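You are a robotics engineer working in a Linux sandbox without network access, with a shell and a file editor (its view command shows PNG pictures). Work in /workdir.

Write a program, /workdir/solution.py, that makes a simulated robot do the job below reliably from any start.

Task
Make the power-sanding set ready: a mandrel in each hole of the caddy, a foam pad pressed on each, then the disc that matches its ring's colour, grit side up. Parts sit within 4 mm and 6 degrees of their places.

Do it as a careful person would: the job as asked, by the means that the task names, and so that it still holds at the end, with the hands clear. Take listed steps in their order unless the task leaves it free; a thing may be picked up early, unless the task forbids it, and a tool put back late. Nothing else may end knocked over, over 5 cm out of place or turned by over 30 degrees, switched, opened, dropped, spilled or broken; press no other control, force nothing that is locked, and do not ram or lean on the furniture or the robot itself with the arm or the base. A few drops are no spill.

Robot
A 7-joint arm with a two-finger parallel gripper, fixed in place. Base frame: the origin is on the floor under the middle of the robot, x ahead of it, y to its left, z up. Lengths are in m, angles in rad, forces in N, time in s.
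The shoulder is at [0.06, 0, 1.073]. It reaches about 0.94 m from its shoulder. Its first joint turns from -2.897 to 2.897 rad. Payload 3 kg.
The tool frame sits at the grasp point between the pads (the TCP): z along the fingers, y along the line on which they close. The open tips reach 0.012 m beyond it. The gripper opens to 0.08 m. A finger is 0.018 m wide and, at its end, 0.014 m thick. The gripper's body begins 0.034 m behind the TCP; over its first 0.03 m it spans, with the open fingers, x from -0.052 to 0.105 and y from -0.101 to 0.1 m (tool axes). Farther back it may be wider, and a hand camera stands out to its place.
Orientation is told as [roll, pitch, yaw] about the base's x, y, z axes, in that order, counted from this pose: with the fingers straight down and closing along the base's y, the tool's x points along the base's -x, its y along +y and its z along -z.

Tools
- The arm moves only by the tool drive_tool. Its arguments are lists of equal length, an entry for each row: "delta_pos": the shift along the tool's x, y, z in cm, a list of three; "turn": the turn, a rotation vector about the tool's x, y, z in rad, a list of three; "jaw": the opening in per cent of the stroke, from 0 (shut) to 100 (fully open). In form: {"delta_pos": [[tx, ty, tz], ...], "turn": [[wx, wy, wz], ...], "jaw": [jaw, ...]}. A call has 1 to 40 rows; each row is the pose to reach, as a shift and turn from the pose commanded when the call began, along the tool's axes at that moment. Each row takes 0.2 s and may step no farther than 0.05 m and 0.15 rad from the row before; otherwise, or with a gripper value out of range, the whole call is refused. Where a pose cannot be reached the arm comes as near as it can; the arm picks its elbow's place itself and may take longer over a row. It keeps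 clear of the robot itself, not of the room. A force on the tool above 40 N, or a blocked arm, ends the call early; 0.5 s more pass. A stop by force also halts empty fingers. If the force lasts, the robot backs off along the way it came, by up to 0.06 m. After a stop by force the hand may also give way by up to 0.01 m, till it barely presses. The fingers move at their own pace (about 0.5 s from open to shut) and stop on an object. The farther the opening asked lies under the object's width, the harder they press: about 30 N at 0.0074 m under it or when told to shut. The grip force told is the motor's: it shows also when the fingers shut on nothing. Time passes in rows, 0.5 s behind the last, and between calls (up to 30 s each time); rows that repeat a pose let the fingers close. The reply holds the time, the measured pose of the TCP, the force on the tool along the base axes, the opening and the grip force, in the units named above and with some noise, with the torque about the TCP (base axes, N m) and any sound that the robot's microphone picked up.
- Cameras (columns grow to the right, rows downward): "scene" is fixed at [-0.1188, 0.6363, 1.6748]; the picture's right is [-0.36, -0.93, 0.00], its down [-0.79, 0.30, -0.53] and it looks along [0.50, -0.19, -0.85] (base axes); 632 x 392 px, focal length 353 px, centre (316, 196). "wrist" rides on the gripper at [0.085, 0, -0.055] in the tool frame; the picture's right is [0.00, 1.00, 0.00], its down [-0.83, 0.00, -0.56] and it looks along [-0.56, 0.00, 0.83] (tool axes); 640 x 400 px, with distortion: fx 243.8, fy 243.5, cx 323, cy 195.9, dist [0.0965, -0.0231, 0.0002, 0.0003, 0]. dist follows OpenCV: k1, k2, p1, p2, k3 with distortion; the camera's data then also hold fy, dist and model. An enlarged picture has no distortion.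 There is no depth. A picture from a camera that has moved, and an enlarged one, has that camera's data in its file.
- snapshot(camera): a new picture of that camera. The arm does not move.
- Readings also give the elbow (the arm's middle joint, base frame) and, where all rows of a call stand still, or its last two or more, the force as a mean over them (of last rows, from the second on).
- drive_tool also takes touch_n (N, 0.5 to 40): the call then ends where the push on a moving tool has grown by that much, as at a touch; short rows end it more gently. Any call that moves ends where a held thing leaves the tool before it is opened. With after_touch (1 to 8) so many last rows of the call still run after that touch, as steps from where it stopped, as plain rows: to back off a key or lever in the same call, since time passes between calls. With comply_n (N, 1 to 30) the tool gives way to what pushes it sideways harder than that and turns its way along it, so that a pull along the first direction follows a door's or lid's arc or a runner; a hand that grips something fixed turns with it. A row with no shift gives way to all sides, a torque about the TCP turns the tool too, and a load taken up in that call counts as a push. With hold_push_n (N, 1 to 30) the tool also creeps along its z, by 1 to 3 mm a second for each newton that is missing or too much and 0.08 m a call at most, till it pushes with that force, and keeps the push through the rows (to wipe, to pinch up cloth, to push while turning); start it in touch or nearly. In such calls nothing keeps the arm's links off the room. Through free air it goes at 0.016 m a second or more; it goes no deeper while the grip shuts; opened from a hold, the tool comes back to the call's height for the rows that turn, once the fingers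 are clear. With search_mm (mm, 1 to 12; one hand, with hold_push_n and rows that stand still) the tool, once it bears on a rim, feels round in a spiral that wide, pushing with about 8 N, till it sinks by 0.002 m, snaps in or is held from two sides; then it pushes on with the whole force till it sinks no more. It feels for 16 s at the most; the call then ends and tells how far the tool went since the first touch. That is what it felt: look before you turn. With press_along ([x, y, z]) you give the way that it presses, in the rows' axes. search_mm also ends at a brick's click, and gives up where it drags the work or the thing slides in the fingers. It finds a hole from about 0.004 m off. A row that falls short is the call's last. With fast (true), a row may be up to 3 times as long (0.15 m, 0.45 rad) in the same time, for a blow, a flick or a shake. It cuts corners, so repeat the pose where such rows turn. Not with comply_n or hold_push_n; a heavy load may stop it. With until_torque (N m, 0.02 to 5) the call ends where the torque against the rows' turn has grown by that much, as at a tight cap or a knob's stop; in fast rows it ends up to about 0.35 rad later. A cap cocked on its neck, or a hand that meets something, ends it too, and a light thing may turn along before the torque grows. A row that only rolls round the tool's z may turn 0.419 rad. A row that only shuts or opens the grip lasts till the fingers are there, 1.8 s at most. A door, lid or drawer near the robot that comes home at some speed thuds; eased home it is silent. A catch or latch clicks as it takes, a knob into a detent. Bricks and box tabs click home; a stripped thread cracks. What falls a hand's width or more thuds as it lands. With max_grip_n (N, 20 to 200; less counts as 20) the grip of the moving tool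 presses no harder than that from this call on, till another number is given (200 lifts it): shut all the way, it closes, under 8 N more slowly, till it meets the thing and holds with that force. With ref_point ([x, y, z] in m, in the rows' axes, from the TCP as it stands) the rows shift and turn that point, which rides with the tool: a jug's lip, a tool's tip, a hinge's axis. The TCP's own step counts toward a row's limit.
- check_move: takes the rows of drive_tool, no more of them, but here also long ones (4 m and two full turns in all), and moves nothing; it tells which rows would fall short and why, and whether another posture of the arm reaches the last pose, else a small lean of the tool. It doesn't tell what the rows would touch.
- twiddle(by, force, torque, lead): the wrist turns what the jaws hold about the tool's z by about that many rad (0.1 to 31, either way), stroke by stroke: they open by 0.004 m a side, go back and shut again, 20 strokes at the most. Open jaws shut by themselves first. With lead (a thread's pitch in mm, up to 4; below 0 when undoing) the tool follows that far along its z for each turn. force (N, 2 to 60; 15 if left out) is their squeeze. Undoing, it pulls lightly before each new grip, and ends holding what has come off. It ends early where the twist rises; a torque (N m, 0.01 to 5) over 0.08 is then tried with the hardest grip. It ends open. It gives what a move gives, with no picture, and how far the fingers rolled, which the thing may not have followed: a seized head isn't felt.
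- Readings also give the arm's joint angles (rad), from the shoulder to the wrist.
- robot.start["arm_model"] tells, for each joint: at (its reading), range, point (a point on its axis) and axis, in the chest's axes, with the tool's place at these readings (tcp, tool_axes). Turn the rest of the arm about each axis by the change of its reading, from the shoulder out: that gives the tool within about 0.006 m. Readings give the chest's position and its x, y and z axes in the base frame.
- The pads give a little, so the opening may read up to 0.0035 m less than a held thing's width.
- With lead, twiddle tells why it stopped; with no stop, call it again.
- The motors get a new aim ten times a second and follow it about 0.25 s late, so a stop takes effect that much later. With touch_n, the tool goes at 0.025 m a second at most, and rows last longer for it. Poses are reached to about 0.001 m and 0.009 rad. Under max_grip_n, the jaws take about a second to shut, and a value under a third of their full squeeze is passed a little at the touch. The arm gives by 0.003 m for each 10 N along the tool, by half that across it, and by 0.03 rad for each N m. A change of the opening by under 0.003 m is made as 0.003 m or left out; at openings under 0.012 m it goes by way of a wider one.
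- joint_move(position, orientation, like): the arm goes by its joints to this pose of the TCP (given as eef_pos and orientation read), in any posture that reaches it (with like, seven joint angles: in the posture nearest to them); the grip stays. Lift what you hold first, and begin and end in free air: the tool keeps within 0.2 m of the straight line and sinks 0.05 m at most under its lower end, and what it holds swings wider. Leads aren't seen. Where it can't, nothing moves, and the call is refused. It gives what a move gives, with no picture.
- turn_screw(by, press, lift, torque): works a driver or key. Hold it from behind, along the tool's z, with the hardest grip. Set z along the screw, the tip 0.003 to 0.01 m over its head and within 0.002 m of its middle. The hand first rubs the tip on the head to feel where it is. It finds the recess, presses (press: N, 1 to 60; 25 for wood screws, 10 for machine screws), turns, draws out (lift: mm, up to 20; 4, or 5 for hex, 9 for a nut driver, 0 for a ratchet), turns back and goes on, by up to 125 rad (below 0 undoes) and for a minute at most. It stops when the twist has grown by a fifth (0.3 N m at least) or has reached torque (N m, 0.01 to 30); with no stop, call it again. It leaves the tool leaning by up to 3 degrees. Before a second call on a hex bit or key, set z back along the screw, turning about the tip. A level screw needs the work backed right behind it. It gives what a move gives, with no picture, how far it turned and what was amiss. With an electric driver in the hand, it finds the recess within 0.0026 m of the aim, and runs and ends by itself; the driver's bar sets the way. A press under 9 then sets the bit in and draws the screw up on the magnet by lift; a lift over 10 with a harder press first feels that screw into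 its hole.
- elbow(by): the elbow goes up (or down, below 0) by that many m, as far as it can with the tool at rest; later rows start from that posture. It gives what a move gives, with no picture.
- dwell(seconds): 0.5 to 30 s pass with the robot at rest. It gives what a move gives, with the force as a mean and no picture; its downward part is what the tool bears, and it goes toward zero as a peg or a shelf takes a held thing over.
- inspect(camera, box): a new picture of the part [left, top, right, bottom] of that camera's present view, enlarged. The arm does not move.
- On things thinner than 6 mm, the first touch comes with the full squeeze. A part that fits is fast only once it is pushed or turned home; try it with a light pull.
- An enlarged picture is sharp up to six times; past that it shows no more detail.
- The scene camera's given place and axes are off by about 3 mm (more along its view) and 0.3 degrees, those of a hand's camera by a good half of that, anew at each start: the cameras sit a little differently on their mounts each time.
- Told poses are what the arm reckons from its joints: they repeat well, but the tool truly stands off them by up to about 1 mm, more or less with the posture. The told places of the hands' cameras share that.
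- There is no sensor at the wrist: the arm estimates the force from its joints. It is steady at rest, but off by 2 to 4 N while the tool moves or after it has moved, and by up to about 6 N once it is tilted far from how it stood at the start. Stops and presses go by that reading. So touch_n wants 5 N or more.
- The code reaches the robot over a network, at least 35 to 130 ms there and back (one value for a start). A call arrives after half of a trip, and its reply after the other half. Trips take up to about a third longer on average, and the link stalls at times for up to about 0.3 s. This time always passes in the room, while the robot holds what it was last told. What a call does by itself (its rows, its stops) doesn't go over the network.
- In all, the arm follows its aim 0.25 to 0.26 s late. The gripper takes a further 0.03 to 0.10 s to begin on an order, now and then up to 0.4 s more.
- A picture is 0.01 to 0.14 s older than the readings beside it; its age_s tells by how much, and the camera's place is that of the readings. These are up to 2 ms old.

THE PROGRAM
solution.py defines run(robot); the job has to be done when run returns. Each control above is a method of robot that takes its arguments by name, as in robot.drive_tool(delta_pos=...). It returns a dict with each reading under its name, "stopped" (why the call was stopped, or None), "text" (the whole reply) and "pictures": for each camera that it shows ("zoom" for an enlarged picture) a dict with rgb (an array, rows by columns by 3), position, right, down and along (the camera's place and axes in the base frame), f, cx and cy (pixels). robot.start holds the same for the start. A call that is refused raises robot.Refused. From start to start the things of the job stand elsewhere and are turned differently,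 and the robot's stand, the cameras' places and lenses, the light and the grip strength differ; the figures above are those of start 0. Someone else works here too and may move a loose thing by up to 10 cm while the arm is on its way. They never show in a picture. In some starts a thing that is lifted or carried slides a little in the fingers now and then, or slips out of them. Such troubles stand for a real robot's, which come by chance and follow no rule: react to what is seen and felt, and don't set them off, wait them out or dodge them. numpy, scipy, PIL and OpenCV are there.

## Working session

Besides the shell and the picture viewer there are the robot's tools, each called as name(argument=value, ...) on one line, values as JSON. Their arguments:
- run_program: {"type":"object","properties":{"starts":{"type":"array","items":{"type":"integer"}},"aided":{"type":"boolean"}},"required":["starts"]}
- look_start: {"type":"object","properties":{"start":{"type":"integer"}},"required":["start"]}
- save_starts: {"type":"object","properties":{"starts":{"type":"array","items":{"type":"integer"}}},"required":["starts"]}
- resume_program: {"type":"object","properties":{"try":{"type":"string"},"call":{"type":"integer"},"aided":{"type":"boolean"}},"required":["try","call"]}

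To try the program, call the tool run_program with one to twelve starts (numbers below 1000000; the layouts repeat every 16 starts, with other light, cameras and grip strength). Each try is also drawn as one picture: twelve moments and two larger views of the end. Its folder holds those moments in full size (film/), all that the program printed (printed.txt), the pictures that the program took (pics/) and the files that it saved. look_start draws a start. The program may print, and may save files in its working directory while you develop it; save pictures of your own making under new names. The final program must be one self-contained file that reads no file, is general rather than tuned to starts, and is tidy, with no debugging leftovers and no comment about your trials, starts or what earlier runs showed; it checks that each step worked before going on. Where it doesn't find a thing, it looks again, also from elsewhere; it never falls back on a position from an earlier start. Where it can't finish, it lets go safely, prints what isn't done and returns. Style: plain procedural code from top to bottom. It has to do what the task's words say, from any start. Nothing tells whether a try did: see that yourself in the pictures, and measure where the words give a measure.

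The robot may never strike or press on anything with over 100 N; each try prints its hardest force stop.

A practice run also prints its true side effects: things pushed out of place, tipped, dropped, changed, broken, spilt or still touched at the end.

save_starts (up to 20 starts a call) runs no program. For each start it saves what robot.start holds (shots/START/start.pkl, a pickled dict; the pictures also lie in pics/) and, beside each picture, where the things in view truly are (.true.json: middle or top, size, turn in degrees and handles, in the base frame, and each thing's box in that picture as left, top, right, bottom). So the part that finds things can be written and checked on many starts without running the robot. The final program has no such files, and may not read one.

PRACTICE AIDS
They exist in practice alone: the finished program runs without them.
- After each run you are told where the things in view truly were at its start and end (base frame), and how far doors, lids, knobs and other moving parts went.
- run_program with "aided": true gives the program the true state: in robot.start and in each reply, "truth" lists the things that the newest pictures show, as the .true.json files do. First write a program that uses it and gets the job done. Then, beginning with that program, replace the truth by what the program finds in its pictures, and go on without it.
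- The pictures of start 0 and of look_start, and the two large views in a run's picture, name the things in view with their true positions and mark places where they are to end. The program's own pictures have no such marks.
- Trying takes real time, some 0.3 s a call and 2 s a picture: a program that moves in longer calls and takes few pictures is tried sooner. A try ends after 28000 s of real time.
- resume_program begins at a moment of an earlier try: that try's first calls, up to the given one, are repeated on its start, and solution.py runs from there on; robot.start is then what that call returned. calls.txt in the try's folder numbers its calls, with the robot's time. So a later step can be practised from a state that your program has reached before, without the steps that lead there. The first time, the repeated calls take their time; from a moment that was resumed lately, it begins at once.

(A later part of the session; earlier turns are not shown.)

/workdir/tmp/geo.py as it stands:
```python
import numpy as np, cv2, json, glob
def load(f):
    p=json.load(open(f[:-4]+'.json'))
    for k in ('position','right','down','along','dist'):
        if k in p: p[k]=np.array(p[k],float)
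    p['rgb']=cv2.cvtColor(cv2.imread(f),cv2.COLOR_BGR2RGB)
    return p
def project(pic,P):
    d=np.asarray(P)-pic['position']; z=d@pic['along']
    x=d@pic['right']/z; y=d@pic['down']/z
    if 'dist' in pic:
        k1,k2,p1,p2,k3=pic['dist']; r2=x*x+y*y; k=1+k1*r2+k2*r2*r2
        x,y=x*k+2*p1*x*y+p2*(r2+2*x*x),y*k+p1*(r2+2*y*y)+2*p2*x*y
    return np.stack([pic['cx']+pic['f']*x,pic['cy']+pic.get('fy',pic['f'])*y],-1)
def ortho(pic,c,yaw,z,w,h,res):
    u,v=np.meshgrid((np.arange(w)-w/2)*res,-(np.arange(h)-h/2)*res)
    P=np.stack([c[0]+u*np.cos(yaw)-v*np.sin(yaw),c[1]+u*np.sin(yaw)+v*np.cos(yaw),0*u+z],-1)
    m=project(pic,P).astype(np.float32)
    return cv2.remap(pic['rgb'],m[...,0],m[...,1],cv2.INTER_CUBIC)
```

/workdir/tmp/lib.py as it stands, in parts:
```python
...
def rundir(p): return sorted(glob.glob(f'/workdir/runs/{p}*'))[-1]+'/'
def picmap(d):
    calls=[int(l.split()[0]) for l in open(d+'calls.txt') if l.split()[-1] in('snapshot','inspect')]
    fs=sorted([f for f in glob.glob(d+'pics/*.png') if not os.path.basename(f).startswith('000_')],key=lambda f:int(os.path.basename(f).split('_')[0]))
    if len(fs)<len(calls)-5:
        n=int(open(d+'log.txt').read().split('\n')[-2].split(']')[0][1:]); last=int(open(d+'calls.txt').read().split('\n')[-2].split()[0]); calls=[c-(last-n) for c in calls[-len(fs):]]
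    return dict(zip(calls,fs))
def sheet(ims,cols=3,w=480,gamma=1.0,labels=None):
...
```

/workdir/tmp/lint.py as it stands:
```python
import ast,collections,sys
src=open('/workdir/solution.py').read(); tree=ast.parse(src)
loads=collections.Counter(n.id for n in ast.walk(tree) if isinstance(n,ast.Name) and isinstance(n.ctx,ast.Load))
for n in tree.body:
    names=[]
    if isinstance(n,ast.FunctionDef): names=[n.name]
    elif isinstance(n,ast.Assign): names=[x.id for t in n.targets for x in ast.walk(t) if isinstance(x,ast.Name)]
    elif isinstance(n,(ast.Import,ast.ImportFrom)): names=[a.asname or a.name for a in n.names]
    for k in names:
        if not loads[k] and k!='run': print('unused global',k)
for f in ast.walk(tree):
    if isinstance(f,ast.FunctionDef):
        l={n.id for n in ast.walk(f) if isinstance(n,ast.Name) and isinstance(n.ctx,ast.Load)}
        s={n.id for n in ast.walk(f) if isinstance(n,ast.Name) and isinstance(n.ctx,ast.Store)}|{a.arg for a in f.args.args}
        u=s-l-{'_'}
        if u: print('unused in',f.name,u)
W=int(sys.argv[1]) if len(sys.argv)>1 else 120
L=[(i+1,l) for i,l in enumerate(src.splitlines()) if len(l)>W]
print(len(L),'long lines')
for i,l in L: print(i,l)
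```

View /workdir/tmp/a.png

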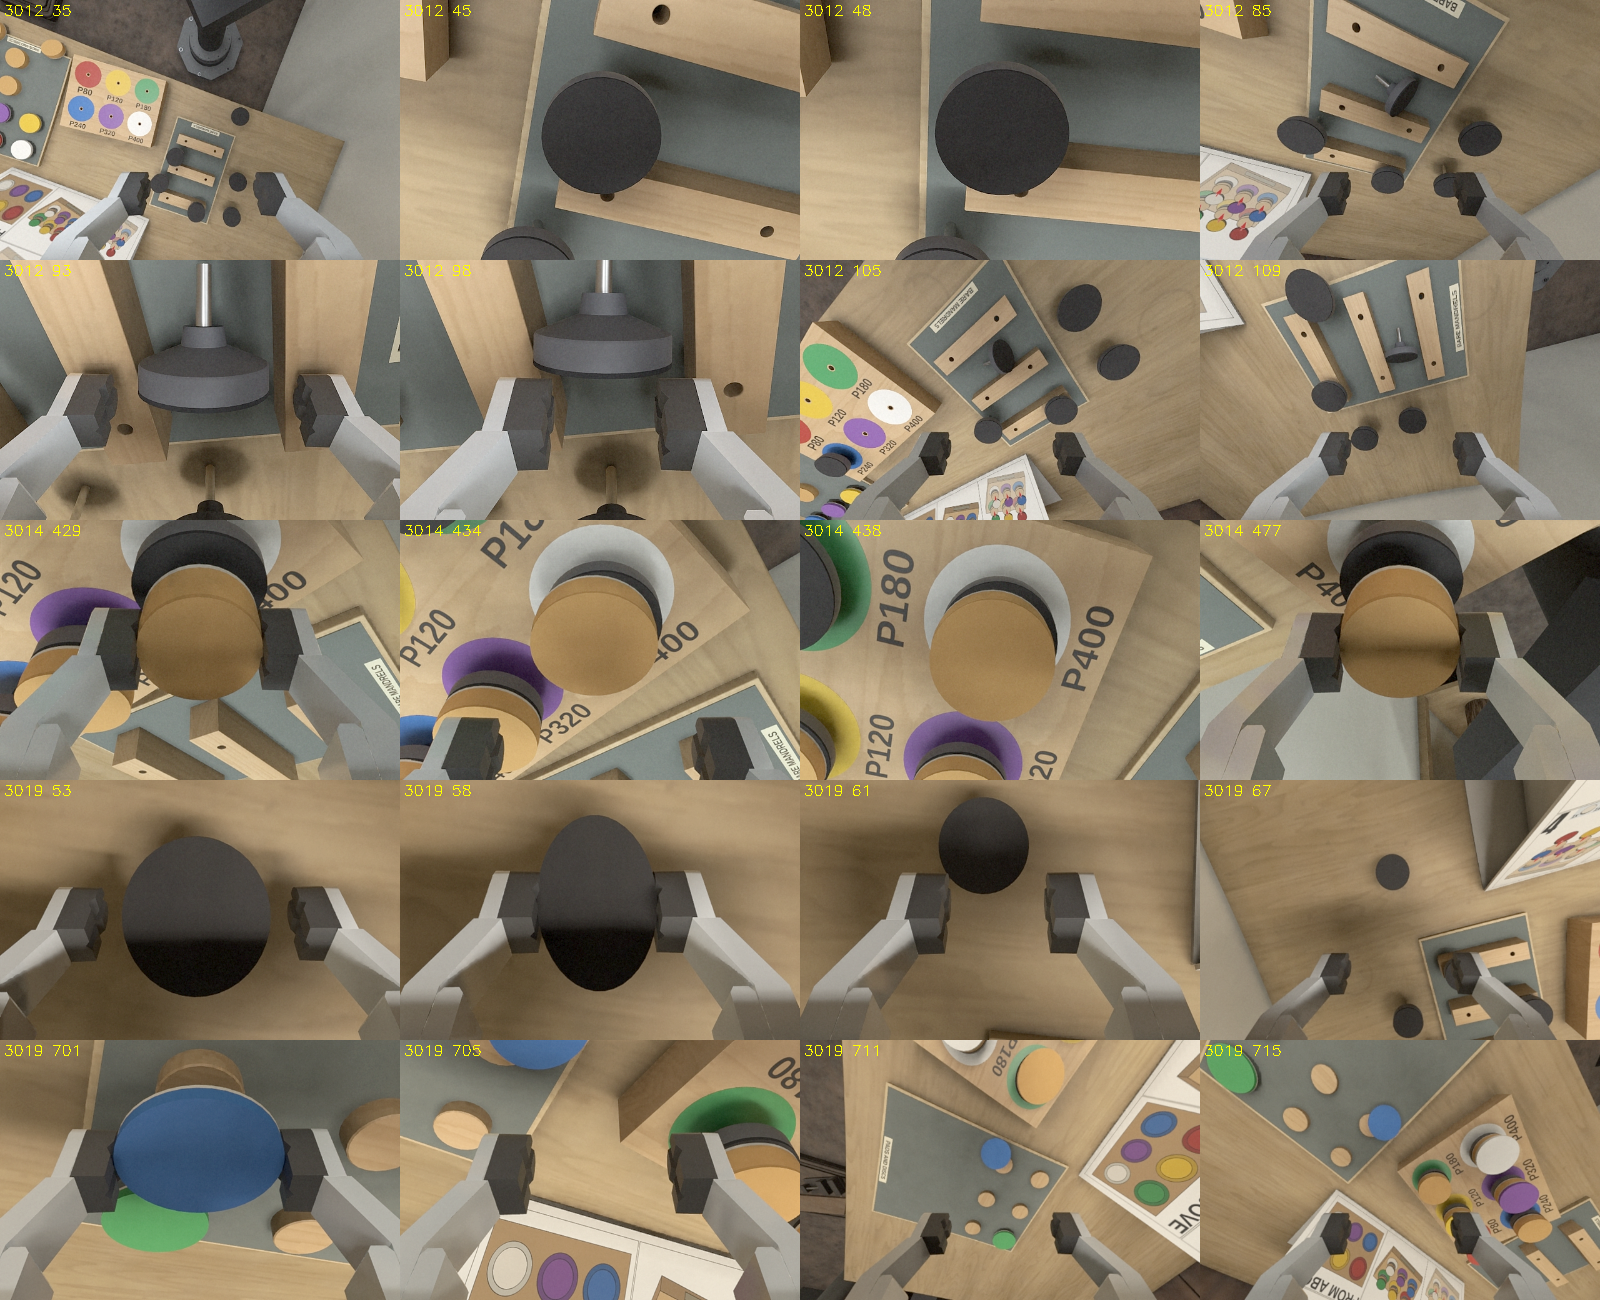

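```bash
cd /workdir/tmp; python3 - <<'E'
from lib import *
ims=[];lab=[]
for r,ns in (('3012',(48,50,53)),('3010',(217,219,222))):
    M=picmap(rundir('068_start'+r))
    for n in ns:
        k=min(M,key=lambda k:abs(k-n)); p=load(M[k]); ims.append(cv2.resize(p['rgb'],(400,260))); lab.append('%s %d z%.3f'%(r,k,p['position'][2]))
sheet(ims,3,400,.7,lab)
E
cd /workdir; cmp solution.py runs/068_start3021/solution.py && echo "solution.py is the file that ran in 068"; python3 tmp/lint.py; grep -n "truth\|open(\|pickle\|imwrite\|print(" solution.py
```

```text
solution.py is the file that ran in 068
0 long lines
1769:        print("Not done: the caddy was not found.")
1781:            print(f"Not done: the {colour} ring lacks its {', '.join(KINDS[len(stack):])}.")
```

View /workdir/tmp/a.png

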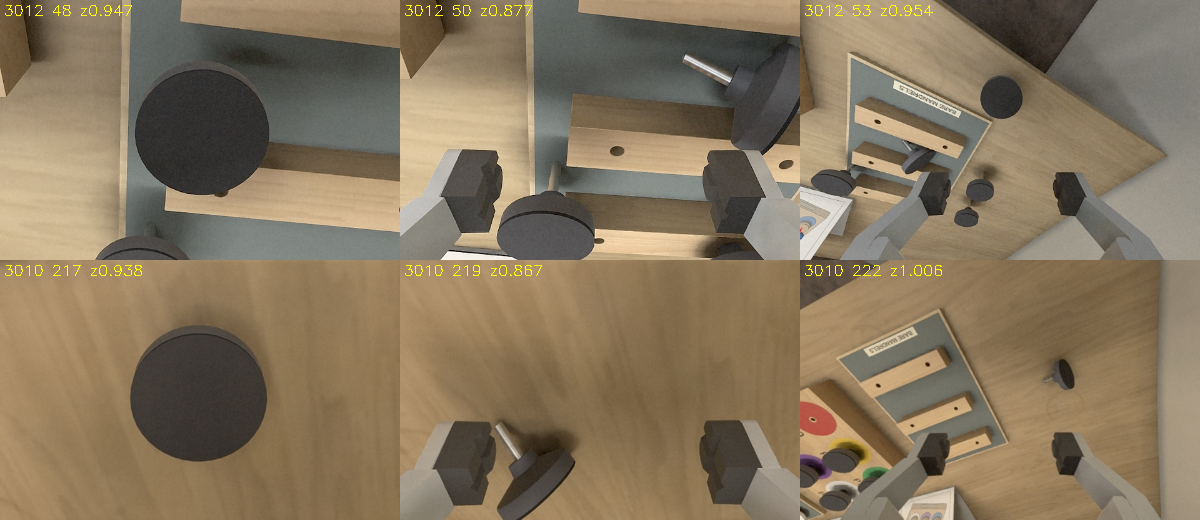

